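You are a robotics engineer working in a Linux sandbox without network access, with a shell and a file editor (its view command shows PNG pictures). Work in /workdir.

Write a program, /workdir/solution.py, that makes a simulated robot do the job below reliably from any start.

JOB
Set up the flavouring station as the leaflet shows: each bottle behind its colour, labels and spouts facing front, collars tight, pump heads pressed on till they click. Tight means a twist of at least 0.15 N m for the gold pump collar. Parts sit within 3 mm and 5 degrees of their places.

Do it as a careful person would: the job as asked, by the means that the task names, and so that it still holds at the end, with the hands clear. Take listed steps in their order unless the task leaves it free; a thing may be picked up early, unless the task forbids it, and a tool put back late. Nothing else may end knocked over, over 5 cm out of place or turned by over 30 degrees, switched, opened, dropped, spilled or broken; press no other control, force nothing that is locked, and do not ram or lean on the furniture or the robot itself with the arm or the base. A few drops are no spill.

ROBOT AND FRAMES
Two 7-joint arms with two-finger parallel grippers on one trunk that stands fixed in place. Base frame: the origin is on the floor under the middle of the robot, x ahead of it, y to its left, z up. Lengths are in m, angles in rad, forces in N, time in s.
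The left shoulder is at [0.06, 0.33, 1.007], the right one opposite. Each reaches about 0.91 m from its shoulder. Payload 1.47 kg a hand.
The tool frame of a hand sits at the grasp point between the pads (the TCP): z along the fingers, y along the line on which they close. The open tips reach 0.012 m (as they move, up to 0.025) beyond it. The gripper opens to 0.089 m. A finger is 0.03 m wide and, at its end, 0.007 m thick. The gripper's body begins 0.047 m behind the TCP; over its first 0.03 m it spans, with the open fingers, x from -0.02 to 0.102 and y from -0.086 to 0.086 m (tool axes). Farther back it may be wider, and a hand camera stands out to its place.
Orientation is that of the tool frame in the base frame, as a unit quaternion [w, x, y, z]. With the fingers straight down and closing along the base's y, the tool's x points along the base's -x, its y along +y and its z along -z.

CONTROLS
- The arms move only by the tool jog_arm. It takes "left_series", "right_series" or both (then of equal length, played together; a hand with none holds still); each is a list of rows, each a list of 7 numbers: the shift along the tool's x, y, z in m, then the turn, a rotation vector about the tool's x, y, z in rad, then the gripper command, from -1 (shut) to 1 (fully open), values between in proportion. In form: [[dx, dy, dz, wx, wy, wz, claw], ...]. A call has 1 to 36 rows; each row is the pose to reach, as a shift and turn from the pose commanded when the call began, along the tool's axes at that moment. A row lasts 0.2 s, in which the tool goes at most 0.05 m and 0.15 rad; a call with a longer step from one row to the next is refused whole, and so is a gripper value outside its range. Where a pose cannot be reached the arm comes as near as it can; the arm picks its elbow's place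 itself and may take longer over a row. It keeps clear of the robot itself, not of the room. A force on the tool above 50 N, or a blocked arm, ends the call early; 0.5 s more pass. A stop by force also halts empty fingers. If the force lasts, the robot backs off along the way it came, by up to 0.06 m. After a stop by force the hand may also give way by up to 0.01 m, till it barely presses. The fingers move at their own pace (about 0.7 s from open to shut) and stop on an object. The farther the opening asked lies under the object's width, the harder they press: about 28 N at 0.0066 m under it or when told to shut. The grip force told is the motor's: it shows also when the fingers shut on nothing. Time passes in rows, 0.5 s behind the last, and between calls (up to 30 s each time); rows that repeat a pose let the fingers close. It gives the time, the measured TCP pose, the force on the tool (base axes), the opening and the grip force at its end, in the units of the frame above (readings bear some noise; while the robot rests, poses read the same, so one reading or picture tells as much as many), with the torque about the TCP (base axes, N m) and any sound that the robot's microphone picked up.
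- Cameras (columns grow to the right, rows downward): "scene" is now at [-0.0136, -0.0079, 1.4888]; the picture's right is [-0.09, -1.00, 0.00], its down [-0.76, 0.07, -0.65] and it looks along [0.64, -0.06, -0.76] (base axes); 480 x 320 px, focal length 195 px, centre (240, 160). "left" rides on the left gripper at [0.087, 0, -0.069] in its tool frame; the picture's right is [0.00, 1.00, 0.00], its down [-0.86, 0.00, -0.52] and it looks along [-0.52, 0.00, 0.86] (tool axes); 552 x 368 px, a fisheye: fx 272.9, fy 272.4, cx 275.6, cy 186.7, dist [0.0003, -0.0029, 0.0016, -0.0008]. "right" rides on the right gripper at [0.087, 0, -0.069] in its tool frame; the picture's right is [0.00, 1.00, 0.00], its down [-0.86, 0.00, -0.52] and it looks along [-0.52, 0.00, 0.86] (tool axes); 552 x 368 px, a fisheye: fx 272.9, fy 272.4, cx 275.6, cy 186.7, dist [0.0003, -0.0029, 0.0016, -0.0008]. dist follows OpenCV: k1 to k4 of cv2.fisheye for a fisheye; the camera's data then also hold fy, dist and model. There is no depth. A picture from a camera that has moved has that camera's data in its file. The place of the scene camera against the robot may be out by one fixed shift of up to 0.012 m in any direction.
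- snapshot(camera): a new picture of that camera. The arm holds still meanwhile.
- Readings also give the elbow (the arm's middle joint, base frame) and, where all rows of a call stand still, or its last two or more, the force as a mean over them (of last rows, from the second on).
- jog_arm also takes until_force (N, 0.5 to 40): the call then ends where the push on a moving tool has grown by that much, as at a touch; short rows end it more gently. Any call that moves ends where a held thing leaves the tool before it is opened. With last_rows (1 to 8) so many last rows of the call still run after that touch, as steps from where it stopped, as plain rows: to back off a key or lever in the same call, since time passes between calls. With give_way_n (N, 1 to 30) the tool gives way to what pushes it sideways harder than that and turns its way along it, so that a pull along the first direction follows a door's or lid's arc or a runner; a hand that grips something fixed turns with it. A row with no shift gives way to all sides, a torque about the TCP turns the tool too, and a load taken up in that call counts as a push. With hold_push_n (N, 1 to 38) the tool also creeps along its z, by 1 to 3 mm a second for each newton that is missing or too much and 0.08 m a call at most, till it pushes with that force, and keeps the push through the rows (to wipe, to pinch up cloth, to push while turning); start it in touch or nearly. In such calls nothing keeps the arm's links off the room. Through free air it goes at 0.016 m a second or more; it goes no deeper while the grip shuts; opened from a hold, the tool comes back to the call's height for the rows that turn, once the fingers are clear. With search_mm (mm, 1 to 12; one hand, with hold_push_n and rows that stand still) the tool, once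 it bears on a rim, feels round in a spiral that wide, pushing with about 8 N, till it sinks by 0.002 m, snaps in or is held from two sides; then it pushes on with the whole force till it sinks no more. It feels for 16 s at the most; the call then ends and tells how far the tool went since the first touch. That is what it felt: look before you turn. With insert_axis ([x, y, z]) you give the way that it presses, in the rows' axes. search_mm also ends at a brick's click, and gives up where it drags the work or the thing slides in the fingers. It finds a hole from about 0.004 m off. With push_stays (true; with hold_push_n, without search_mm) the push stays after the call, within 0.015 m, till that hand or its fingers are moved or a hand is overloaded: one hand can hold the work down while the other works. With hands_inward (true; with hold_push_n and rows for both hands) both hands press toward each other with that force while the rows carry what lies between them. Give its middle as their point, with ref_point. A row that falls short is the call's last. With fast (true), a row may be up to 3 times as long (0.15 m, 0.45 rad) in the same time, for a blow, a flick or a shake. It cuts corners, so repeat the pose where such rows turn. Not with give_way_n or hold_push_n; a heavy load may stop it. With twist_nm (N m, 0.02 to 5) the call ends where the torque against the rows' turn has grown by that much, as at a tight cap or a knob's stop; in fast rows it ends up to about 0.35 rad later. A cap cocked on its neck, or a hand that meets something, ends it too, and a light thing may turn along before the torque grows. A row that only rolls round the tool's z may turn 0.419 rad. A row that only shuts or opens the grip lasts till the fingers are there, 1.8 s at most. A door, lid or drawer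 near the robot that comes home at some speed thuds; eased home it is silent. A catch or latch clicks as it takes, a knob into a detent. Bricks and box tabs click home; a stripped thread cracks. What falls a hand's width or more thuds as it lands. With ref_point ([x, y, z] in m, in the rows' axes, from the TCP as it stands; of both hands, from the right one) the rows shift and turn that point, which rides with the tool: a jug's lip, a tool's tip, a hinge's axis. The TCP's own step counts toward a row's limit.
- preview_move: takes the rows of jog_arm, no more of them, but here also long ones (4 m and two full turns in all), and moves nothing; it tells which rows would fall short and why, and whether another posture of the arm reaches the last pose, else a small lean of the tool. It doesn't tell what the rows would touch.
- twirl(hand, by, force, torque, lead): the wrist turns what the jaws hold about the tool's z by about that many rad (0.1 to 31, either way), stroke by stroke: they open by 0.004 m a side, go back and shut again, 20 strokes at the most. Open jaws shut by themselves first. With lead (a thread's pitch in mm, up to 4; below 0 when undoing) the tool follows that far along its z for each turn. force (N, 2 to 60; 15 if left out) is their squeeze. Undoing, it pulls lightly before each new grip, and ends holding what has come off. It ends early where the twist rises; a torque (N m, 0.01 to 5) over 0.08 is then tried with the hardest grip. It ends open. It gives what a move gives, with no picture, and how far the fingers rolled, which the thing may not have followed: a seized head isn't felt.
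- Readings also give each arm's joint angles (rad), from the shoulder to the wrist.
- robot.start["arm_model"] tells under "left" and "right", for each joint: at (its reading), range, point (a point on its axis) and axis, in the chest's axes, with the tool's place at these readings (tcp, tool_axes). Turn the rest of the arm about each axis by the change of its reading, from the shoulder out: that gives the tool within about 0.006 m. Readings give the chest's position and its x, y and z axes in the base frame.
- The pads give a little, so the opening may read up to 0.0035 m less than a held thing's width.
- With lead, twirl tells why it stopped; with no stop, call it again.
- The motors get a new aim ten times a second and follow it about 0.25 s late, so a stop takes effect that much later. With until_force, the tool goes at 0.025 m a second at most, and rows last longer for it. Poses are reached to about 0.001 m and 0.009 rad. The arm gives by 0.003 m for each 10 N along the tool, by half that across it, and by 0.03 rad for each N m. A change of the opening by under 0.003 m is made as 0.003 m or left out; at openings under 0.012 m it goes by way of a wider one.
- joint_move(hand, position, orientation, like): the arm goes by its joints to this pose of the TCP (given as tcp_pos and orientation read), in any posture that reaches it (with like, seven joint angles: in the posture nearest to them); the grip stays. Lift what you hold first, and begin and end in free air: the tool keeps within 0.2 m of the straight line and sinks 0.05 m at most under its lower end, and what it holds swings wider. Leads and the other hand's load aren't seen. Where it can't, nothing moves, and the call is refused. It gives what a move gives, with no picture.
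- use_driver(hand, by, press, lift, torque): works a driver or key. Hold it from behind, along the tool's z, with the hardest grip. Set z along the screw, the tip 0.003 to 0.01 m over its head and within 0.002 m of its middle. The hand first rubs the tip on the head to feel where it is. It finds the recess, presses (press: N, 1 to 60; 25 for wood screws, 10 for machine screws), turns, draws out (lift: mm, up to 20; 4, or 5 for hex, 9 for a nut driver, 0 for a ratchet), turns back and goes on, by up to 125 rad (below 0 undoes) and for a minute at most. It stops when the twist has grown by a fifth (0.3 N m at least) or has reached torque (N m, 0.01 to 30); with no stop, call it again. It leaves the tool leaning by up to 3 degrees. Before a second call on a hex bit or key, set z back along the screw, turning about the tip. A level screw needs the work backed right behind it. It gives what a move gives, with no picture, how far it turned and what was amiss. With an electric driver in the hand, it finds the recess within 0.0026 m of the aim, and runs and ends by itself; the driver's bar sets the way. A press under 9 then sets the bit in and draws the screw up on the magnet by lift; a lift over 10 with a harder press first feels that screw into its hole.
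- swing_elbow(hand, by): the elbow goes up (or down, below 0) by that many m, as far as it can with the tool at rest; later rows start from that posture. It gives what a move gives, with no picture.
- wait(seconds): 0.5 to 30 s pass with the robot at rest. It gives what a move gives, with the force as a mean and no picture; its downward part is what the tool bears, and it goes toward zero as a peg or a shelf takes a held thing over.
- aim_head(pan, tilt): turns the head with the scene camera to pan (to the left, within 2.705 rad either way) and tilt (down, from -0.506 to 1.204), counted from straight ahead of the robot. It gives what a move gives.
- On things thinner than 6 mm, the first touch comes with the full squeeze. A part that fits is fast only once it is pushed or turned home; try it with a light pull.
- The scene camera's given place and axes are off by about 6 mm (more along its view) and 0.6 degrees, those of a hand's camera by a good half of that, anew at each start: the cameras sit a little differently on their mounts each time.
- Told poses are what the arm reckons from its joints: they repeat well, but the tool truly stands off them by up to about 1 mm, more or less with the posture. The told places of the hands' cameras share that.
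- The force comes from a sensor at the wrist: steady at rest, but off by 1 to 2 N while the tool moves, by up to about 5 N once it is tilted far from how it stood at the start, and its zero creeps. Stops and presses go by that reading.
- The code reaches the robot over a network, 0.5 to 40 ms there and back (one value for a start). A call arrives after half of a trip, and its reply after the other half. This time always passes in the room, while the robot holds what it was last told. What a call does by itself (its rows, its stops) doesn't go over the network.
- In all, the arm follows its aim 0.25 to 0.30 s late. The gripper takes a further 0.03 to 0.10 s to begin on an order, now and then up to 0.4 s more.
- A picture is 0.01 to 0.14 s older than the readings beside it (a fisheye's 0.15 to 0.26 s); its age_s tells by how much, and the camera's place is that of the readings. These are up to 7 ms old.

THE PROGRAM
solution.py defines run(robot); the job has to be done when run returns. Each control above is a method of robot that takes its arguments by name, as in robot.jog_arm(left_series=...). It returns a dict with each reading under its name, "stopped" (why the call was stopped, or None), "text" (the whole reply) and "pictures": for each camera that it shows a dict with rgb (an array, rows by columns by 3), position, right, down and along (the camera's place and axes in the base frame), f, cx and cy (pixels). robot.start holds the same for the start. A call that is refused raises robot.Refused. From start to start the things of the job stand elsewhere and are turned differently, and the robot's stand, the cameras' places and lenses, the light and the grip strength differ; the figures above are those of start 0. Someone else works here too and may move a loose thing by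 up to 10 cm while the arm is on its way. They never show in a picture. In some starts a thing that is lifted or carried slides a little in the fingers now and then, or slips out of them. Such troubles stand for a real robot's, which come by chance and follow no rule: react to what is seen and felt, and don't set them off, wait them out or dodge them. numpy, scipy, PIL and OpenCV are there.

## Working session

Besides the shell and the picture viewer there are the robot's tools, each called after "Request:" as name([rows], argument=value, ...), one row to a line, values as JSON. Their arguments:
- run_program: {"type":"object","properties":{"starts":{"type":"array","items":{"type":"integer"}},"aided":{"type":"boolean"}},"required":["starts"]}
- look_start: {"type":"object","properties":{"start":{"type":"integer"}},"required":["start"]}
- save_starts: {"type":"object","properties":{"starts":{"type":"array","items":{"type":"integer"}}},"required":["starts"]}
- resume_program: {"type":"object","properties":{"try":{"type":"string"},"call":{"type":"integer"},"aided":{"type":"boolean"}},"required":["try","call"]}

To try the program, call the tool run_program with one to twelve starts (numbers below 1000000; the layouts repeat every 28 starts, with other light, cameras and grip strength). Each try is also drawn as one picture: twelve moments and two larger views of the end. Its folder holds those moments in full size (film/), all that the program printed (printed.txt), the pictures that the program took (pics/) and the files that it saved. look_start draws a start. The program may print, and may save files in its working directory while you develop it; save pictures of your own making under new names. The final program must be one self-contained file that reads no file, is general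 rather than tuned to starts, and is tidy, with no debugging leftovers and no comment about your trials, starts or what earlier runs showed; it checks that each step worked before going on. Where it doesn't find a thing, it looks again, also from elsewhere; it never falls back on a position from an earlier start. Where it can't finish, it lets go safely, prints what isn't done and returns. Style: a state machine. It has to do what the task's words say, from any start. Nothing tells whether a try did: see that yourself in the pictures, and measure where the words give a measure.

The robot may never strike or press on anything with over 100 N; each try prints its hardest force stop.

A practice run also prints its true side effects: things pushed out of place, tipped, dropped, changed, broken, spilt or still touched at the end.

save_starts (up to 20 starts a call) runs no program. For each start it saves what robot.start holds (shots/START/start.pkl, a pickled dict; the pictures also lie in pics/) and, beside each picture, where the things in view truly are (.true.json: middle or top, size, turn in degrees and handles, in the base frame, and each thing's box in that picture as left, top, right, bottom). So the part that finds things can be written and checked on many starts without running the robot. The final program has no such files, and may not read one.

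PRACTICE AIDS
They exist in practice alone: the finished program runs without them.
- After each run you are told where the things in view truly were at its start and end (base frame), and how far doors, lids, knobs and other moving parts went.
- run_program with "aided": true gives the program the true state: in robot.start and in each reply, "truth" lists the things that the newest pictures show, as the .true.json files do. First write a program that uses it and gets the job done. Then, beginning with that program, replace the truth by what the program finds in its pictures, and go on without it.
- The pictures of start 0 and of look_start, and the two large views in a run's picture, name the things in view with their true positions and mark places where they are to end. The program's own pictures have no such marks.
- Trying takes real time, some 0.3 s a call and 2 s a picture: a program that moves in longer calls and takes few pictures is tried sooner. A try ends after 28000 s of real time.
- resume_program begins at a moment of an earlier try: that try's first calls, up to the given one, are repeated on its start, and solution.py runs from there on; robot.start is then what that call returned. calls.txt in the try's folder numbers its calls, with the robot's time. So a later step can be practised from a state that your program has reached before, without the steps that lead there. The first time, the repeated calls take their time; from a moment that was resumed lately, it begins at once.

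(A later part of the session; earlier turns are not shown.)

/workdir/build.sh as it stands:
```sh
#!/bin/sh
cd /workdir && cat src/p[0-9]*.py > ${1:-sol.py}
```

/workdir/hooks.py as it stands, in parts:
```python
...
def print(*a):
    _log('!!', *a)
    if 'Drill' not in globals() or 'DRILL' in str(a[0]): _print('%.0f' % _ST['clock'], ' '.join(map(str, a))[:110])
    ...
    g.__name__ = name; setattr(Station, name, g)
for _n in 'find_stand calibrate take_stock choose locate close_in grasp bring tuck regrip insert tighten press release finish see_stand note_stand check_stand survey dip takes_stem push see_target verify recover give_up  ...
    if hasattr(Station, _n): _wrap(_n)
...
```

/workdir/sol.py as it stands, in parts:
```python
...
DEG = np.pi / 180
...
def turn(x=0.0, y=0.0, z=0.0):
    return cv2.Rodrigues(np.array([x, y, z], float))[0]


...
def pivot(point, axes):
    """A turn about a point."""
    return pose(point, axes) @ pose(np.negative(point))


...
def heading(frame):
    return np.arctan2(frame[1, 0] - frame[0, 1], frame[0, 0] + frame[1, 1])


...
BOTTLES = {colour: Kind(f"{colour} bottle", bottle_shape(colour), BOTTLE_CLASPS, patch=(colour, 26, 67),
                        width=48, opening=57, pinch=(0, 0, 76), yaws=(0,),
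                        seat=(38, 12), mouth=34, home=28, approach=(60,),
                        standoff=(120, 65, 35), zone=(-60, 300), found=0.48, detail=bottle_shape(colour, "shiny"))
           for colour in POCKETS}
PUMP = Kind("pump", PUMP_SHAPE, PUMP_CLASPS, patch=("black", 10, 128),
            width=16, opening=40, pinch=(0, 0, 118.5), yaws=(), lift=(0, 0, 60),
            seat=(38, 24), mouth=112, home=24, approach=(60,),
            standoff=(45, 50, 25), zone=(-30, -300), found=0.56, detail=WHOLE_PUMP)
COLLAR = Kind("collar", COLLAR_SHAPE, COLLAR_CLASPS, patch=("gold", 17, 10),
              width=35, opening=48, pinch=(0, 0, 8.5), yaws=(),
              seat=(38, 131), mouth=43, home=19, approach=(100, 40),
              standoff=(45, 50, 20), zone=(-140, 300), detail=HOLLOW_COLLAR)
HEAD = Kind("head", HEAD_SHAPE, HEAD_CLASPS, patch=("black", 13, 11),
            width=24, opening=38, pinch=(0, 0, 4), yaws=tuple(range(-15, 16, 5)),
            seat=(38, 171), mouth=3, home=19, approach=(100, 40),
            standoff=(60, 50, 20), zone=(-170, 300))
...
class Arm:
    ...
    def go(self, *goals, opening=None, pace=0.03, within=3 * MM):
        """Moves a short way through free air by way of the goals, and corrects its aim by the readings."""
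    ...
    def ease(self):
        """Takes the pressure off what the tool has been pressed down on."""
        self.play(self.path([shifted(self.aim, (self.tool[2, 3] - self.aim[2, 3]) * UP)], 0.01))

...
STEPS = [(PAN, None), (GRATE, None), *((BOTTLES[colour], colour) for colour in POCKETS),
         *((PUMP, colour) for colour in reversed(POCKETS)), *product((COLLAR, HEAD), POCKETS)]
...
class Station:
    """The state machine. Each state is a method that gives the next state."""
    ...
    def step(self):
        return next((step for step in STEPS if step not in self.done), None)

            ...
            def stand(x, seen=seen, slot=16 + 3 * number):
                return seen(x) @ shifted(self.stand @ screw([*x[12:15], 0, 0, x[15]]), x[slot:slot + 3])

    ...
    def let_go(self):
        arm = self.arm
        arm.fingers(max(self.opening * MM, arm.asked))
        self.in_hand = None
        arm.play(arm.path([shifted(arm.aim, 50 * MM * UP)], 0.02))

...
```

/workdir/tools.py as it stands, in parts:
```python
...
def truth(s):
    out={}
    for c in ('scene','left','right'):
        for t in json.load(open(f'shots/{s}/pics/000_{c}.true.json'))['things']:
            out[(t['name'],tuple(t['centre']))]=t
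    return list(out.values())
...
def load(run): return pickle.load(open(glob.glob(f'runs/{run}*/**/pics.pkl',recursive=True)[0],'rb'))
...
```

```bash
cd /workdir && sed -i "s/inspect lay_down look_twice'.split()/inspect lay_down look_twice review turn_spout'.split()/" hooks.py && ./build.sh && OMP_NUM_THREADS=1 timeout 500 python3 mock.py 5 12; cat src/p5_plan.py
```

```text
5 [0.69 0.1 ] gt 0 done 18 calls 793 hops 304 elbow out 0.14 r21 r15 l20 l20 l20 l20 l20 l30 r30 r25 l20 r30/100 l20 l20/100 l20 l20/100 l20 l20/100 l25 l20 l20 l20
12 [0.74 0.1 ] gt 0 done 18 calls 892 hops 330 elbow out 0.15 r35 r25 l30 l25 l20 l20 l35 r50 r40 r35 l30 r50/100 l25 l30/50 l20 l20/70 l20 l20/90 l35 l30 l25 l20


# ---------------------------------------------------------------- planning

TILTS = np.arange(5, 51, 5) * DEG
BEST_TILT = 18 * DEG
YAWS = np.arange(-75, 76, 5) * DEG
IMPOSSIBLE = 1e4
CLASP_PLAY = 14          # mm by which the fingers open wider than a clasp


def possible(option):
    return option[0] < IMPOSSIBLE


def skew(kind, frame):
    """How far an upright part is turned from the way it is to face."""
    period = np.pi if kind.corner else 2 * np.pi
    return (heading(frame) + period / 2) % period - period / 2 if kind.yaws else 0.0


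def grip_pose(kind, yaw, tilt):
    """The tool's pose in the frame of the part that it grips, with the part well inside the pads' edges."""
    axes, inset = tool_axes(yaw, tilt), min(10, 3 / np.sin(tilt))
    pinch = np.add(kind.pinch, inset * np.sin(tilt) * UP) * MM
    return pose(pinch - axes @ [(inset - 15) * MM, 0, finger_tip(kind.width * MM)], axes)


def grip_poses(kind, tilt):
    return [grip_pose(kind, yaw, tilt) for yaw in (np.multiply(kind.yaws, DEG) if kind.yaws else YAWS)]


def pinch_point(kind, frame):
    return carry(frame, np.multiply(kind.pinch, MM))


def lookout(arm, kind, frame, direction):
    """The pose from which a hand looks at a part along a level direction, as steeply as suits the arm."""
    back, up, tilt = kind.standoff
    point, yaw = pinch_point(kind, frame), np.arctan2(direction[1], direction[0])
    plain = pose(point + (up * UP - back * turn(z=yaw)[:, 0]) * MM, tool_axes(yaw, tilt * DEG)) @ pose((0, 0, -0.02))
    options = [(angle, pivot(point, turn(*plain[:3, 1] * angle * DEG)) @ plain)
               for angle in (0, 7, 14, 21, -7, -14, -21)]
    return min(options, key=lambda option: (option[0] / 7) ** 2 + stretch(arm, option[1]) + folding(arm, option[1]))[1]


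def room(tool, opening, obstacles):
    """How near the hand comes to the obstacle points."""
    return gaps([(hand_shape(opening), np.eye(4))], carry(inverse(tool), obstacles)).min()


def stretch(arm, tool):
    """The cost of a tool pose that leaves little reach."""
    slack = arm.slack(tool) / MM
    return max(35 - slack, 0) ** 2 / 20 + IMPOSSIBLE * (slack < 6)


def folding(arm, tool):
    """The cost of a tool pose at which the elbow is folded far."""
    return (max(arm.chain.posture(tool)[3] - 2.65, 0) * 25) ** 2


def stiffness(arm, tool):
    """The cost of a tool pose, and of the last of the way down to it, at which the joints move the tool badly."""
    postures = [arm.chain.posture(shifted(tool, height * UP)) for height in (0, 0.05)]
    agility, leeway = (min(map(measure, postures)) for measure in (arm.chain.agility, arm.chain.leeway))
    return (max(0.16 - agility, 0) * 40) ** 2 + folding(arm, tool) + IMPOSSIBLE * (leeway < 0.05)


def strain(arm, tool, opening, obstacles):
    """The cost of a tool pose: little reach left, little room round the hand, a wrist turned far aside,
    or an arm across the robot's chest."""
    cost = max(stretch(arm, tool), stretch(arm, shifted(tool, 0.08 * UP)))
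    if cost > IMPOSSIBLE:
        return IMPOSSIBLE
    gap = room(tool, opening * MM, obstacles) / MM
    natural = unit((tool[:3, 3] - arm.shoulder) * (1, 1, 0))
    across = max(-arm.side * tool[1, 3] / MM, 0)
    return cost + max(8 - gap, 0) ** 2 + IMPOSSIBLE * (gap < -4) + 10 * (1 - natural @ ahead(tool)) + (across / 50) ** 2


def near(obstacles, point):
    """Those obstacle points that a hand could meet as its finger tips come down to a point."""
    points = obstacles[np.linalg.norm(obstacles - point, axis=1) < 0.32]
    points = np.vstack([points - drop * UP for drop in (0, 0.02, 0.04)])
    return np.vstack([points[points[:, 2] > point[2] + 2 * MM], point - UP])


def hemmed_in(kind, frame, obstacles):
    """Whether other things leave the fingers no room round an upright part."""
    points = near(obstacles, pinch_point(kind, frame))
    return all(room(frame @ grip, kind.opening * MM, points) < MM for grip in grip_poses(kind, BEST_TILT))


def choose_grip(arms, kind, frame, seat, obstacles):
    """Chooses the arm, the tool's pose at the part, and its pose with the part in its place."""
    round_part, round_seat = (near(obstacles, pinch_point(kind, place)) for place in (frame, seat))
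    leans = [pivot(np.multiply(kind.pinch, MM), turn(y=-angle * DEG)) for angle in kind.leans]
    options = []
    for arm in arms:
        for tilt in TILTS:
            grips = grip_poses(kind, tilt)
            takes = [min(((strain(arm, frame @ leaning @ grip, kind.opening, round_part) + 10 * lean(leaning),
                           leaning @ grip) for leaning in leans), key=by_first) for grip in grips]
            puts = [(strain(arm, seat @ grip, kind.opening, round_seat), grip) for grip in grips]
            if kind.yaws:
                take, put = min(zip(takes, puts), key=lambda pair: pair[0][0] + pair[1][0])
            else:
                take, put = min(takes, key=by_first), min(puts, key=by_first)
            cost = take[0] + put[0] + ((tilt - BEST_TILT) / (8 * DEG)) ** 2 + arm.handicap
            if cost < IMPOSSIBLE:
                cost += stiffness(arm, frame @ take[1]) + stiffness(arm, seat @ put[1])
                options.append((cost, arm, take[1], put[1]))
    if not options:
        raise Trouble(f"no hand gets at both the {kind.name} and its place")
    return min(options, key=by_first)[1:]


def in_the_way(kind, frame, width):
    """Whether a part, given in the tool frame, meets the gripper's body or has a wider piece between the pads."""
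    points = cloud([(kind.solids, frame)])
    x, y, z = points.T / MM
    bulges = kind is PUMP and ((np.abs(x) < 16) & (np.abs(y) > width / 2 + 2) & (z < finger_tip(width * MM) / MM)).any()
    return bulges or HAND_BODY[0].gaps(points).min() < 2 * MM


def clasp_poses(kind, frame, table):
    """Yields the ways in which level pads can take a part as it lies: a cost, the tool's pose, the width,
    and the pose that the part takes on as they shut."""
    for clasp in kind.clasps:
        ends = carry(frame, np.multiply(clasp, MM))
        point, across, width = ends.mean(0), unit(ends[1] - ends[0]), round(np.linalg.norm(ends[1] - ends[0]) / MM)
        if abs(across[2]) > 0.45:
            continue
        settled, tip = pivot(point, swing(across, unit(across * (1, 1, 0)))) @ frame, finger_tip(width * MM)
        floor = point[2] - 6 * MM if kind.corner else foot(kind.solids, frame)
        for side, tilt, aside in product((-90, 90), range(-25, 66, 10), (-9, -5, 0, 5, 9)):
            axes = tool_axes(np.arctan2(across[1], across[0]) + side * DEG, tilt * DEG)
            tool = pose(point, axes) @ pose((aside * MM, 0, 13 * MM - tip))
            tool = tool @ pose((0, 0, min(foot(finger_shape(width * MM), tool) - floor, 0) / np.cos(tilt * DEG)))
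            x, _, z = carry(inverse(tool), ends).T
            margin = min(0.015 - np.abs(x).max(), tip - z.max()) / MM
            headroom = (foot(HAND_BODY, tool) - table) / MM
            if margin > 2 and headroom > 5 and not in_the_way(kind, inverse(tool) @ settled, width):
                cost = max(8 - margin, 0) ** 2 + (max(28 - headroom, 0) / 4) ** 2 + (across[2] / 0.1) ** 2
                yield cost, tool, width, settled


def landing_tilt(kind, in_hand, width):
    """The cost and the tilt of the tool at which a held part is upright, or else as near to that as it can rest.
    A squat part rights itself from a fair slant."""
    low, high = bounds(kind.solids, np.eye(4))
    slant, options = min((high - low)[:2].min() / high[2], 1) * 8 * DEG, []
    for tilt in np.arange(-50, 91, 2.5) * DEG:
        tool = pose(axes=tool_axes(0, tilt))
        quarters = round(lean(tool @ in_hand) / (90 * DEG))
        low, high = bounds(kind.solids, tool @ in_hand)
        fall = low[2] - min(foot(finger_shape(width * MM), tool), foot(HAND_BODY, tool) - 12 * MM, low[2])
        cost = (IMPOSSIBLE if kind.corner else 200) * quarters + (quarters == 1) * (high - low)[2] / MM * 3
        cost += ((lean(tool @ in_hand) - quarters * 90 * DEG) / slant) ** 2 + (fall / (3 * MM)) ** 2
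        options.append((cost + ((tilt - BEST_TILT) / (25 * DEG)) ** 2, tilt, fall))
    return min(options)


def landings(kind, in_hand, tilt, fall, bench, seat):
    """Yields costs and tool poses at which a held part comes down on the bench, facing front if it is upright.
    An upright pump cannot stand there, and comes down in its place."""
    for yaw in np.arange(-180, 180, 10) * DEG:
        tool = pose(axes=tool_axes(yaw, tilt))
        frame = tool @ in_hand
        low, high = bounds(kind.solids, frame)
        upright = lean(frame) < 45 * DEG
        if upright and kind is PUMP:
            shift = seat[:3, 3] - frame[:3, 3]
        else:
            shift = bench - np.r_[(low + high)[:2] / 2, low[2] - fall]
        yield upright * min((skew(kind, frame) / (10 * DEG)) ** 2, 100), shifted(tool, shift)


def choose_regrasp(arms, kind, frame, bench, seat, obstacles, tried):
    """Chooses how to take a part that lies anyhow and set it down better, in a way that has not been tried yet:
    the arm, the tool's poses for both, the width, and the part's pose once it is gripped."""
    takes, options = [], []
    round_part, round_landing = (near(obstacles, point) for point in (
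        np.r_[frame[:2, 3], foot(kind.solids, frame)], pinch_point(kind, seat) if kind is PUMP else bench))
    for cost, take, width, settled in clasp_poses(kind, frame, bench[2]):
        cost += 40 * sum(distance(take, other) < 0.03 and angle_between(take, other) < 25 * DEG for other in tried)
        firsts = [(cost + strain(arm, take, width + CLASP_PLAY, round_part) + arm.handicap, arm) for arm in arms]
        if min(firsts, key=by_first)[0] < IMPOSSIBLE:
            second, *landing = landing_tilt(kind, inverse(take) @ settled, width)
            takes += [(first + second, arm, take, landing, width, settled) for first, arm in firsts]
    judged = ((cost + stiffness(arm, take), arm, take, *rest) for cost, arm, take, *rest in sorted(takes, key=by_first))
    for first, arm, take, landing, width, settled in islice(filter(possible, judged), 50):
        for second, land in landings(kind, inverse(take) @ settled, *landing, bench, seat):
            cost = first + second + strain(arm, land, width + CLASP_PLAY, round_landing)
            options.append((cost, arm, take, land, width, settled))
    judged = ((cost + stiffness(arm, land), arm, take, land, *rest)
              for cost, arm, take, land, *rest in filter(possible, sorted(options, key=by_first)))
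    best = min(islice(filter(possible, judged), 40), key=by_first, default=None)
    if best is None:
        raise Trouble(f"no hand gets at the {kind.name} as it lies")
    return best[1:]


def choose_stroke(arms, collar, obstacles):
    """Chooses the arm that is to turn a collar, the tool's pose as a stroke begins, and the stroke's angle."""
    points = near(obstacles, pinch_point(COLLAR, collar))
    options = []
    for tilt in TILTS:
        grips = grip_poses(COLLAR, tilt)
        rooms = [room(collar @ grip, COLLAR.opening * MM, points) for grip in grips]
        for arm in arms:
            margins = np.minimum(rooms, [arm.slack(shifted(collar @ grip, 0.06 * UP)) / 6 for grip in grips])
            for index in np.flatnonzero(margins > 0):
                agility = arm.chain.agility(arm.chain.posture(collar @ grips[index]))
                margins[index] = min(margins[index], (agility - 0.14) / 10)
            for low in range(len(YAWS)):
                for high in range(low + 4, min(low + 21, len(YAWS))):
                    worth = 20 * min(margins[low:high + 1].min() / MM, 4) + high - low - 20 * abs(tilt - BEST_TILT)
                    options.append((worth - arm.handicap / 2, arm, grips[high], YAWS[high] - YAWS[low]))
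    return max(options, key=by_first)[1:]


def route(start, goal, body, obstacles, floor):
    """The stops on the lowest of a few ways from one tool pose to another: up, across and down.
    The body is given as points in the tool frame."""
    cell, origin = 5 * MM, np.array([0.0, -1.0])
    heights = np.full((240, 400), floor, np.float32)

    def cells(points):
        return tuple(np.clip((points[:, :2] - origin) / cell, 0, np.subtract(heights.shape, 1)).astype(int).T)
    np.maximum.at(heights, cells(obstacles), obstacles[:, 2])
    heights = cv2.dilate(heights, cv2.getStructuringElement(cv2.MORPH_ELLIPSE, (7, 7)))
    (x0, y0, z0), (x1, y1, z1) = start[:3, 3], goal[:3, 3]
    options = []
    for lane in (None, *(min(x0, x1) - back for back in (0, 0.06, 0.09, 0.12))):
        corners = [] if lane is None else [pose((lane, y0, z0), start[:3, :3]), pose((lane, y1, z1), goal[:3, :3])]
        stops = [start, *corners, goal]
        height, length = min(z0, z1), 0
        for a, b in zip(stops, stops[1:]):
            length += distance(a, b)
            count = int(max(distance(a, b), 0.1 * angle_between(a, b)) / 0.015) + 3
            for frame in between(a, b, np.linspace(0, 1, count)):
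                points = carry(frame, body)
                height = max(height, frame[2, 3] + (heights[cells(points)] - points[:, 2]).max() + 12 * MM)
        options.append((height + 0.15 * length, [shifted(stop, max(height - stop[2, 3], 0) * UP) for stop in stops]))
    stops = [start] + min(options, key=by_first)[1] + [goal]
    return [b for a, b in zip(stops, stops[1:-1]) if distance(a, b) > 2 * MM and distance(b, goal) > 2 * MM]
```

```bash
cd /workdir && tail -40 solution.py | cut -c1-220; cat drill.py | cut -c1-200; cat mkd.sh
```

```text
    if hasattr(Station, _n): _wrap(_n)
_finish = Station.finish
def finish(s):
    out = []; _ST['state'] = 'audit'
    for c in reversed(POCKETS):
        step = (HEAD, c); seat = s.seat(step); V = s.look_twice(HEAD, carry(seat, (-0.015, 0, 0.015)), 0.19)
        sh, F = _fit(V, HEAD.solids, seat, (1.5, 1.5, 3, 1, 1, 8), s.scene(step), (5, 4, 3, 2, 2))
        out.append('%s %.2f dz %+.1f yaw %+.1f' % (c[0], sh, (F - seat)[2, 3] * 1e3, heading(F) / DEG))
    print(' | '.join(out)); return _finish(s)
if globals().get('AUDIT', True): Station.finish = finish
_fit = fit
def fit(view, solids, *a, **k):
    r = _fit(view, solids, *a, **k)
    if _ST['state'] in ('see_stand', 'see_target', 'locate', 'close_in', 'verify'): _log('  share %.2f' % r[0])
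    return r
_regrasp = choose_regrasp
def choose_regrasp(arms, kind, frame, *a):
    r = arm, take, land, width, settled = _regrasp(arms, kind, frame, *a); d = lambda T: 'yaw %.0f tilt %.0f' % (np.arctan2(*ahead(T)[1::-1]) / DEG, np.arctan2(T[:3, 2] @ ahead(T), -T[2, 2]) / DEG); L = land @ inverse(ta
    _log('  plan', arm.name, 'w', width, d(take), '->', d(land), 'lean %.0f heading %.0f' % (lean(L) / DEG, heading(L) / DEG)); return r
def run(robot):
    S = _ST['S'] = globals().get('Drill', Station)(_Proxy(robot))
    try: S.run()
    except Exception: _log(_tb.format_exc()); _print(_tb.format_exc()[-600:])
    finally: [_pk.dump(_PICS[i:i + 60], open('pics%d.pkl' % (i // 60), 'wb')) for i in range(0, len(_PICS), 60)]; _print('done', len(S.done), 'of', len(STEPS), 'clock', _ST['clock'])
STEPS[:] = [(BOTTLES['blue'], 'blue'), (PUMP, 'blue'), (COLLAR, 'blue'), (HEAD, 'blue')]
def _audit(s, note):
    step = (HEAD, 'blue'); seat = s.seat(step); V = s.look_twice(HEAD, carry(seat, (-0.015, 0, 0.015)), 0.19); o = s.scene(step, s.part)
    sh, F = max((_fit(V, HEAD.solids, seat @ pose(axes=turn(z=a * DEG)), (1.5, 1.5, 3, 1, 1, 8), o, (5, 4, 3, 2, 2)) for a in (-16, -8, 0, 8, 16)), key=by_first)
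    print(note, '%.2f dz %+.1f yaw %+.1f' % (sh, (F - seat)[2, 3] * 1e3, heading(F) / DEG))
_rel = Station.release
def release(s):
    if s.step[0] is HEAD:
        arm = s.arm; axis = s.target[:3, 3]; arm.rest(); idle = s.twist(axis); T = []
        for k in range(12):
            arm.play([pivot(axis, turn(z=1 * DEG)) @ arm.aim]); arm.rest(); T.append(s.twist(axis) - idle)
            if abs(T[-1]) > 0.3: break
        _print('twist', ' '.join('%.2f' % t for t in T))
        r = _rel(s); _audit(s, 'after'); return r
    return _rel(s)
Station.release = release


# ======== drop drill (development only): the whole job, with parts let fall on the way
class Drill(Station):
    ODDS = dict(n=.6, g=.6, b=.3, p=.5, c=.35, h=.5); TIGHTEN = True
    def __init__(s, robot):
        super().__init__(robot)
        s.rng = np.random.default_rng(int(abs(robot.start['left_tcp_pos'][0] + robot.start['right_tcp_pos'][1]) * 1e4) + s.SEED)
        s.drops = [st for st, w in zip(STEPS, 'ngbbbbppppcccchhhh') if s.rng.uniform() < s.ODDS[w]]
        s.skipped, s.fuse, s.open_case = [], None, False
        for arm in s.arms: s.patch(arm)
    SEED = 0
    step = property(lambda s: next((st for st in STEPS if st not in s.done and st not in s.skipped), None))
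    def patch(s, arm):
        plain = arm.hop
        def hop(goal, joints):
            if s.fuse is not None and s.holding:
                d = distance(arm.tool, goal)
                if d > s.fuse:
                    q = arm.joints + (joints - arm.joints) * max(s.fuse - 0.03, 0) / d; s.fuse = None; s.drops.remove(s.step); s.open_case = True
                    plain(arm.chain.forward(q)[0], q); way = unit(goal[:3, 3] - arm.aim[:3, 3]) * min(0.04, distance(goal, arm.aim))
                    _log('DROP', title(s.step), carry(inverse(s.stand), s.held[:3, 3]) * 1e3)
                    arm.play([shifted(arm.aim, way * k / 3) for k in (1, 2, 3, 3)], [arm.opening + 0.012] * 4); arm.rest(); arm.fingers(SHUT)
                    raise Trouble('drill drop')
                s.fuse -= d
            plain(goal, joints)
        arm.hop = hop
    def bring(s):
        s.fuse = s.rng.uniform(0, 0.5 if s.step[0] in SETS else 0.4) if s.step in s.drops else None
        try: return Station.bring(s)
        finally: s.fuse = None
    def lift(s, way):
        Station.lift(s, way)
        if s.step in s.drops and s.rng.uniform() < s.AT_LIFT:
            arm = s.arm; s.drops.remove(s.step); s.open_case = True
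            _log('DROP', title(s.step), 'at lift'); arm.play([shifted(arm.aim, k * 3 * MM * UP) for k in (1, 2, 3, 3)], [arm.opening + 0.012] * 4); arm.rest(); arm.fingers(SHUT)
            raise Trouble('drill drop')
    AT_LIFT = .25; CAP = 3600
    def choose(s): return s.finish if _ST['clock'] > s.CAP else Station.choose(s)
    def regrip(s): return Station.regrip(s) if s.TIGHTEN else s.release
    def tick_off(s):
        if s.open_case: print('DRILL OK', title(s.step), s.setbacks)
        s.open_case = False
        return Station.tick_off(s)
    def seek(s):
        r = Station.seek(s)
        return s.give_up if r == s.choose else r
    def give_up(s):
        if s.step is None or s.layout is None: return None
        try: s.free_hand()
        except Exception as e: print('free', e)
        print('DRILL FAILED', title(s.step), s.setbacks); i = STEPS.index(s.step)
        s.skipped += STEPS[:2] if i == 0 else [s.step] if i == 1 else [q for q in STEPS[i:] if q[1] == s.step[1]]
        if s.part in s.loose: s.part.kind = copy(s.part.kind)
        s.part = s.last = s.in_hand = None; s.setbacks, s.balks, s.tried, s.open_case = 0, 0, [], False
        for a in s.arms: a.handicap = 0
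        return s.choose
#!/bin/sh
# drill build: ./mkd.sh 'Drill.ODDS=...; Drill.SEED=1'
cd /workdir && ./build.sh && cat sol.py hooks.py drill.py > solution.py && echo "$1" >> solution.py; python3 -c "import solution"
```

```bash
cd /workdir && cp -r src v/src_run025 && ./build.sh && (cat sol.py; echo "AUDIT=False"; cat hooks.py; cat <<'EOF'
STEPS[:] = [(BOTTLES['blue'], 'blue'), (PUMP, 'blue'), (COLLAR, 'blue'), (HEAD, 'blue')]
_rel = Station.release; _X = {'turned': False}
def release(s):
    if s.step[0] is HEAD and not _X['turned'] and s.holding:
        _X['turned'] = True; arm = s.arm
        arm.go(pivot(s.target[:3, 3], turn(z=(14 if s.stand[1, 3] > 0 else -9) * DEG)) @ arm.aim)
    return _rel(s)
Station.release = release
_press = Station.press
def press(s):
    if int(s.robot.start['left_tcp_pos'][0] * 1e4) % 2 == 0 or True and s.stand[0, 3] > 0.72:
        print('push path'); s.arm.ease(); s.let_go(); return s.push
    return _press(s)
Station.press = press
_tick = Station.tick_off
def tick_off(s):
    if s.step[0] is HEAD: print('head yaw %.1f' % (heading(s.part.frame) / DEG))
    return _tick(s)
Station.tick_off = tick_off
EOF
) > solution.py && python3 -c "import solution" && python3 - <<'EOF'
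import pickle,glob
from dev import *
for st in (3,4,5,8,12,14):
    try:
        s=pickle.load(open('shots/%d/start.pkl'%st,'rb')); T=[t for t in truth(st) if 'syrup stand' in t['name']][0]
        print(st,int(s['left_tcp_pos'][0]*1e4)%2,T['centre'])
    except Exception as e: print(st,e)
EOF
```

```text
3 1 [0.74, 0.055, 0.773]
4 0 [0.64, 0.055, 0.773]
5 0 [0.69, 0.105, 0.773]
8 0 [0.64, 0.005, 0.773]
12 0 [0.74, 0.105, 0.773]
14 0 [0.64, 0.005, 0.773]
```

```bash
cd /workdir && sed -i "s/    if int(s.robot.start\['left_tcp_pos'\]\[0\] \* 1e4) % 2 == 0 or True and s.stand\[0, 3\] > 0.72:/    if s.stand[0, 3] > 0.66 and s.stand[0, 3] < 0.72:/; s/14 if s.stand\[1, 3\] > 0 else -9/14 if s.stand[1, 3] > 0.03 and s.stand[0, 3] < 0.7 else -9/" solution.py && tail -20 solution.py && python3 -c "import solution"
```

```text
    finally: [_pk.dump(_PICS[i:i + 60], open('pics%d.pkl' % (i // 60), 'wb')) for i in range(0, len(_PICS), 60)]; _print('done', len(S.done), 'of', len(STEPS), 'clock', _ST['clock'])
STEPS[:] = [(BOTTLES['blue'], 'blue'), (PUMP, 'blue'), (COLLAR, 'blue'), (HEAD, 'blue')]
_rel = Station.release; _X = {'turned': False}
def release(s):
    if s.step[0] is HEAD and not _X['turned'] and s.holding:
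        _X['turned'] = True; arm = s.arm
        arm.go(pivot(s.target[:3, 3], turn(z=(14 if s.stand[1, 3] > 0.03 and s.stand[0, 3] < 0.7 else -9) * DEG)) @ arm.aim)
    return _rel(s)
Station.release = release
_press = Station.press
def press(s):
    if s.stand[0, 3] > 0.66 and s.stand[0, 3] < 0.72:
        print('push path'); s.arm.ease(); s.let_go(); return s.push
    return _press(s)
Station.press = press
_tick = Station.tick_off
def tick_off(s):
    if s.step[0] is HEAD: print('head yaw %.1f' % (heading(s.part.frame) / DEG))
    return _tick(s)
Station.tick_off = tick_off
```

Request:
run_program(starts=[4,5,12])

```text
start 4: the program ran to its end; ended at 453 s after 294 calls; force stops 0; side effects: none; picture: runs/025_start4/film.png
truly, at the start (base frame, m): oak syrup stand middle [0.64, 0.055, 0.773], turned -90.0 degrees; square caramel bottle middle [0.617, 0.474, 0.816], turned -90.0 degrees; square mint bottle middle [0.617, 0.398, 0.816], turned -90.0 degrees; square cherry bottle middle [0.617, 0.322, 0.816], turned -90.0 degrees; square blueberry bottle middle [0.617, 0.246, 0.816], turned -90.0 degrees; dip tube pump middle [0.625, -0.145, 0.829], turned -90.0 degrees; dip tube pump middle [0.625, -0.215, 0.829], turned -90.0 degrees; dip tube pump middle [0.625, -0.285, 0.829], turned -90.0 degrees; dip tube pump middle [0.625, -0.355, 0.829], turned -90.0 degrees; black drip pan middle [0.555, -0.25, 0.762], turned -90.0 degrees; steel drip grate middle [0.477, -0.25, 0.773], turned -90.0 degrees; gold pump collar middle [0.545, 0.474, 0.764], turned -90.0 degrees; gold pump collar middle [0.545, 0.398, 0.764], turned -90.0 degrees; gold pump collar middle [0.545, 0.322, 0.764], turned -90.0 degrees; gold pump collar middle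 [0.545, 0.246, 0.764], turned -90.0 degrees; black pump head middle [0.478, 0.474, 0.765], turned -90.0 degrees
truly, at the end (base frame, m): oak syrup stand middle [0.64, 0.055, 0.773], turned -90.0 degrees; square caramel bottle middle [0.617, 0.474, 0.816], turned -90.0 degrees; square mint bottle middle [0.617, 0.398, 0.816], turned -90.0 degrees; square cherry bottle middle [0.617, 0.322, 0.816], turned -90.0 degrees; square blueberry bottle middle [0.678, -0.044, 0.824], turned -91.0 degrees; dip tube pump middle [0.625, -0.145, 0.829], turned -90.0 degrees; dip tube pump middle [0.678, -0.044, 0.849], turned -77.0 degrees; dip tube pump middle [0.625, -0.285, 0.829], turned -90.0 degrees; dip tube pump middle [0.625, -0.355, 0.829], turned -90.0 degrees; black drip pan middle [0.555, -0.25, 0.762], turned -90.0 degrees; steel drip grate middle [0.477, -0.25, 0.773], turned -90.0 degrees; gold pump collar middle [0.545, 0.474, 0.764], turned -90.0 degrees; gold pump collar middle [0.545, 0.398, 0.764], turned -90.0 degrees; gold pump collar middle [0.678, -0.044, 0.882], turned -128.0 degrees; gold pump collar middle [0.545, 0.246, 0.764], turned -90.0 degrees; black pump head middle [0.478, 0.474, 0.765], turned -90.0 degrees
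448 head yaw -0.6
done 4 of 4 clock 453.1

start 5: the program ran to its end; ended at 668 s after 413 calls; force stops 0; side effects: none; picture: runs/025_start5/film.png
truly, at the start (base frame, m): oak syrup stand middle [0.69, 0.105, 0.773], turned -90.0 degrees; square caramel bottle middle [0.667, 0.524, 0.816], turned -90.0 degrees; square mint bottle middle [0.667, 0.448, 0.816], turned -90.0 degrees; square cherry bottle middle [0.667, 0.372, 0.816], turned -90.0 degrees; square blueberry bottle middle [0.667, 0.296, 0.816], turned -90.0 degrees; dip tube pump middle [0.674, -0.097, 0.829], turned -90.0 degrees; dip tube pump middle [0.674, -0.167, 0.829], turned -90.0 degrees; dip tube pump middle [0.673, -0.237, 0.829], turned -90.0 degrees; dip tube pump middle [0.673, -0.307, 0.829], turned -90.0 degrees; black drip pan middle [0.604, -0.202, 0.762], turned -90.0 degrees; steel drip grate middle [0.526, -0.201, 0.773], turned -90.0 degrees; gold pump collar middle [0.595, 0.524, 0.764], turned -90.0 degrees; gold pump collar middle [0.595, 0.448, 0.764], turned -90.0 degrees; gold pump collar middle [0.595, 0.372, 0.764], turned -90.0 degrees; gold pump collar middle [0.595, 0.296, 0.764], turned -90.0 degrees; black pump head middle [0.528, 0.524, 0.765], turned -90.0 degrees
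truly, at the end (base frame, m): oak syrup stand middle [0.69, 0.105, 0.773], turned -90.0 degrees; square caramel bottle middle [0.667, 0.524, 0.816], turned -90.0 degrees; square mint bottle middle [0.667, 0.448, 0.816], turned -90.0 degrees; square cherry bottle middle [0.667, 0.372, 0.816], turned -90.0 degrees; square blueberry bottle middle [0.728, 0.006, 0.824], turned -91.0 degrees; dip tube pump middle [0.728, 0.006, 0.849], turned -88.0 degrees; dip tube pump middle [0.674, -0.167, 0.829], turned -90.0 degrees; dip tube pump middle [0.673, -0.237, 0.829], turned -90.0 degrees; dip tube pump middle [0.673, -0.307, 0.829], turned -90.0 degrees; black drip pan middle [0.604, -0.202, 0.762], turned -90.0 degrees; steel drip grate middle [0.526, -0.201, 0.773], turned -90.0 degrees; gold pump collar middle [0.595, 0.524, 0.764], turned -90.0 degrees; gold pump collar middle [0.595, 0.448, 0.764], turned -90.0 degrees; gold pump collar middle [0.728, 0.006, 0.882], turned -129.0 degrees; gold pump collar middle [0.595, 0.296, 0.764], turned -90.0 degrees; black pump head middle [0.706, 0.007, 0.925], turned -90.0 degrees
409 push path
440 push: the head does not click
479 push: the head does not click
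519 push: the head does not click
568 push: the head does not click
662 head yaw 0.8
done 4 of 4 clock 667.6

start 12: the program ran to its end; ended at 458 s after 295 calls; force stops 0; side effects: none; picture: runs/025_start12/film.png
truly, at the start (base frame, m): oak syrup stand middle [0.74, 0.105, 0.773], turned -90.0 degrees; square caramel bottle middle [0.711, 0.528, 0.816], turned -89.0 degrees; square mint bottle middle [0.712, 0.452, 0.816], turned -89.0 degrees; square cherry bottle middle [0.713, 0.376, 0.816], turned -89.0 degrees; square blueberry bottle middle [0.714, 0.3, 0.816], turned -89.0 degrees; dip tube pump middle [0.718, -0.144, 0.829], turned -90.0 degrees; dip tube pump middle [0.718, -0.214, 0.829], turned -90.0 degrees; dip tube pump middle [0.718, -0.284, 0.829], turned -90.0 degrees; dip tube pump middle [0.718, -0.354, 0.829], turned -90.0 degrees; black drip pan middle [0.648, -0.249, 0.762], turned -90.0 degrees; steel drip grate middle [0.537, -0.221, 0.774], turned 80.0 degrees; gold pump collar middle [0.639, 0.527, 0.764], turned -89.0 degrees; gold pump collar middle [0.64, 0.451, 0.764], turned -89.0 degrees; gold pump collar middle [0.641, 0.375, 0.764], turned -89.0 degrees; gold pump collar middle [0.642, 0.299, 0.764], turned -89.0 degrees; black pump head middle [0.571, 0.526, 0.765], turned -89.0 degrees
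truly, at the end (base frame, m): oak syrup stand middle [0.74, 0.105, 0.773], turned -90.0 degrees; square caramel bottle middle [0.711, 0.528, 0.816], turned -89.0 degrees; square mint bottle middle [0.712, 0.452, 0.816], turned -89.0 degrees; square cherry bottle middle [0.713, 0.376, 0.816], turned -89.0 degrees; square blueberry bottle middle [0.778, 0.006, 0.824], turned -89.0 degrees; dip tube pump middle [0.718, -0.144, 0.829], turned -90.0 degrees; dip tube pump middle [0.778, 0.005, 0.849], turned -74.0 degrees; dip tube pump middle [0.718, -0.284, 0.829], turned -90.0 degrees; dip tube pump middle [0.718, -0.354, 0.829], turned -90.0 degrees; black drip pan middle [0.648, -0.249, 0.762], turned -90.0 degrees; steel drip grate middle [0.537, -0.221, 0.774], turned 80.0 degrees; gold pump collar middle [0.639, 0.527, 0.764], turned -89.0 degrees; gold pump collar middle [0.64, 0.451, 0.764], turned -89.0 degrees; gold pump collar middle [0.778, 0.006, 0.882], turned -127.0 degrees; gold pump collar middle [0.642, 0.299, 0.764], turned -89.0 degrees; black pump head middle [0.571, 0.526, 0.765], turned -89.0 degrees
452 head yaw -0.1
done 4 of 4 clock 458.0
```

```bash
cd /workdir && grep -n "PRESS\|PUSH\|TURN_SPOUT\|VERIFY\|RELEASE" runs/025_start5/log.txt | tail -20; awk '/^PRESS/{f=1} f' runs/025_start5/log.txt | grep -v "join\|pic" | cut -c1-170 | head -60
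```

```text
107:RELEASE ('blue bottle', 'blue')
110:VERIFY ('blue bottle', 'blue')
161:RELEASE ('pump', 'blue')
164:VERIFY ('pump', 'blue')
303:RELEASE ('collar', 'blue')
359:PUSH ('head', 'blue')
386:PUSH ('head', 'blue')
414:PUSH ('head', 'blue')
442:PUSH ('head', 'blue')
477:PUSH ('head', 'blue')
494:RELEASE ('head', 'blue')
497:VERIFY ('head', 'blue')
532:TURN_SPOUT ('head', 'blue')
542:RELEASE ('head', 'blue')
545:VERIFY ('head', 'blue')
561:TURN_SPOUT ('head', 'blue')
577:RELEASE ('head', 'blue')
580:VERIFY ('head', 'blue')
```

```bash
cd /workdir && awk '/^PRESS/{f=1} f' runs/025_start4/log.txt | grep -v "pic" | cut -c1-150 | head -50
```

```text
PRESS ('head', 'blue')
  #263 411.6 jog_ l n=8 {'until_force': 30} [676.5 -44.2 946.4] F [-3.5  2.8 18.3] T 0.09 0.04 0.03 op 24.0 J [ 0.6  0.7 -0.1  1.3 -0.1  0.8  0.5]  sn
  #264 413.0 jog_ l n=4  [674.8 -43.1 946.8] F [ 0.8 -0.2  0.2] T -0.06 -0.09 -0.01 op 24.0 J [ 0.6  0.7 -0.1  1.3 -0.1  0.9  0.5]   left joints allow
  #265 414.6 jog_ l n=5  [674.7 -44.3 946.7] F [ 0.2  0.  -0.2] T -0.08 -0.06 0.00 op 24.0 J [ 0.7  0.7 -0.2  1.2 -0.1  1.   0.7]   left joints allow 
RELEASE ('head', 'blue')
  #266 415.7 jog_ l n=2  [674.7 -44.3 946.7] F [-0.2  0.3 -0.4] T -0.06 -0.06 0.01 op 37.6 J [ 0.7  0.7 -0.2  1.2 -0.1  1.   0.7]   left joints allow 
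  #267 417.3 jog_ l n=5  [674.4 -43.8 997. ] F [ 0.   0.1 -0.3] T -0.04 -0.03 0.01 op 37.6 J [ 0.7  0.7 -0.2  1.1 -0.1  1.1  0.7]   left joints allow 
VERIFY ('head', 'blue')
  #268 418.6 join l n=0  [611.  -48.6 987.4] F [-0.1  0.2 -0.6] T -0.04 -0.05 0.01 op 37.6 J [ 0.8  0.5 -0.2  1.4 -0.2  1.   0.8]  
  #269 419.3 jog_ l n=1  [611.  -48.9 987.7] F [ 0.   0.4 -0.1] T -0.06 -0.02 0.00 op 37.6 J [ 0.8  0.5 -0.2  1.4 -0.2  1.   0.8]   left joints allow 
  share 0.49
  share 0.44
  share 0.86
  placed head -
TURN_SPOUT ('head', 'blue')
  #271 422.0 join l n=0  [ 563.5   57.9 1010.6] F [-0.1  0.1 -0.4] T -0.04 -0.04 0.01 op 37.6 J [ 0.6  0.1 -0.1  1.9 -0.3  0.9  0.8]  
  #272 423.2 join l n=0  [ 515.5  165.8 1034.1] F [ 0.  -0.2  0. ] T 0.02 -0.01 0.04 op 37.6 J [ 0.4 -0.2  0.   2.2 -0.2  0.8  0.6]  
  #273 424.3 join l n=0  [ 467.6  272.4 1056.5] F [ 0.2  0.  -0.2] T 0.00 -0.01 0.02 op 37.6 J [ 0.1 -0.5  0.   2.4 -0.1  0.8  0.2]  
  #274 425.5 join l n=0  [ 419.7  379.5 1079.6] F [ 0.1  0.3 -0.4] T -0.04 -0.02 -0.01 op 37.6 J [-0.1 -0.7 -0.1  2.5  0.   1.  -0.2]  
  #275 427.4 join r n=0  [ 483.7 -296.3 1057.7] F [-0.3 -0.3  0.4] T 0.04 -0.03 0.01 op 48.0 J [ 0.1 -0.5  0.   2.4  0.   0.8 -0.1]  
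  #276 428.5 join r n=0  [ 547.9 -212.7 1035.9] F [-0.2  0.2  0.3] T -0.03 -0.03 -0.02 op 48.0 J [ 0.1 -0.2  0.1  2.2  0.   0.8 -0.1]  
  #277 429.6 join r n=0  [ 612.1 -128.6 1014.3] F [-0.2 -0.2  0.4] T 0.03 -0.02 0.00 op 48.0 J [ 0.2  0.1  0.2  1.9 -0.   0.8 -0. ]  
  #278 431.0 join r n=0  [676.2 -46.3 993.2] F [-0.5  0.5  0.5] T -0.08 -0.07 -0.04 op 48.0 J [ 0.4  0.5  0.   1.5  0.   0.9 -0.1]  
  #279 433.0 jog_ r n=2  [676.2 -46.4 993.3] F [-0.4 -0.1  0.2] T 0.01 -0.07 -0.01 op 37.9 J [ 0.4  0.5  0.   1.5  0.   0.9 -0.1]   right joints allow
  #280 434.1 jog_ r n=3  [675.9 -45.2 973.1] F [-0.3 -0.2  0. ] T 0.03 -0.06 -0.01 op 37.9 J [ 0.4  0.5  0.   1.5  0.   0.8 -0.1]   right joints allow
  #281 436.1 jog_ r n=7 {'until_force': 5} [675.9 -45.6 953.4] F [0.2 0.  0.3] T 0.00 0.03 0.00 op 37.9 J [ 0.4  0.5  0.   1.6  0.   0.8 -0.1]   right
  #282 438.4 jog_ r n=9 {'until_force': 5} [676.2 -45.6 944.9] F [-0.2  0.   0.1] T 0.00 -0.04 -0.01 op 37.9 J [ 0.4  0.5  0.   1.6  0.   0.7 -0.1]   
  #283 439.6 jog_ r n=3  [676.4 -45.7 947.7] F [-0.2  0.   0.3] T -0.01 -0.03 -0.01 op 37.9 J [ 0.4  0.5  0.   1.6  0.   0.7 -0.1]   right joints allo
  #284 441.4 jog_ r n=2  [676.4 -45.7 947.7] F [ 0.  -0.3  0.4] T -0.01 -0.03 -0.01 op 24.0 J [ 0.4  0.5  0.   1.6  0.   0.7 -0.1]   right joints allo
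  #285 442.9 jog_ r n=5  [675.9 -45.1 947.4] F [-0.3 -0.2  0.2] T -0.01 -0.09 -0.02 op 24.0 J [ 0.5  0.5 -0.1  1.6 -0.1  0.8  0.2]   right joints allo
RELEASE ('head', 'blue')
  #286 444.1 jog_ r n=2  [675.9 -45.2 947.4] F [-0.4  0.1  0.4] T -0.02 -0.06 -0.02 op 38.4 J [ 0.5  0.5 -0.1  1.6 -0.1  0.8  0.2]   right joints allo
  #287 445.7 jog_ r n=5  [675.5 -45.2 998.3] F [-0.5  0.1  0.2] T -0.02 -0.08 -0.02 op 38.4 J [ 0.5  0.5 -0.1  1.5 -0.1  0.9  0.2]   right joints allo
VERIFY ('head', 'blue')
  #288 447.0 join r n=0  [612.9 -61.3 987.9] F [-0.4 -0.1  0.4] T 0.01 -0.05 0.00 op 38.4 J [ 0.5  0.2 -0.1  1.8 -0.1  0.8  0.3]  
  #289 447.8 jog_ r n=1  [613.2 -61.4 987.5] F [-0.1  0.1  0.5] T -0.02 -0.01 -0.01 op 38.4 J [ 0.5  0.2 -0.1  1.8 -0.1  0.8  0.3]   right joints allo
  share 0.96
  placed head -
!! head yaw -0.6
CHOOSE None
FINISH None
  #291 449.1 join r n=0  [ 565.6 -141.9 1010.4] F [-0.2  0.2  0.3] T -0.04 -0.03 -0.03 op 38.4 J [ 0.5 -0.  -0.1  2.1 -0.1  0.7  0.2]  
  #292 450.3 join r n=0  [ 516.7 -221.4 1033.6] F [-0.5  0.1  0.5] T -0.02 -0.06 -0.02 op 38.4 J [ 0.2 -0.3  0.   2.3 -0.1  0.8  0.2]  
  #293 452.2 join r n=0  [ 469.2 -299.7 1057. ] F [0.  0.  0.8] T -0.01 0.03 -0.01 op 38.4 J [ 0.1 -0.6  0.   2.4 -0.   0.8  0. ]  
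  #294 453.1 join r n=0  [ 420.7 -379.8 1079.7] F [-0.3 -0.3  0.6] T 0.04 -0.01 0.01 op 38.4 J [-0.1 -0.7 -0.1  2.5  0.   1.  -0.2]  
```

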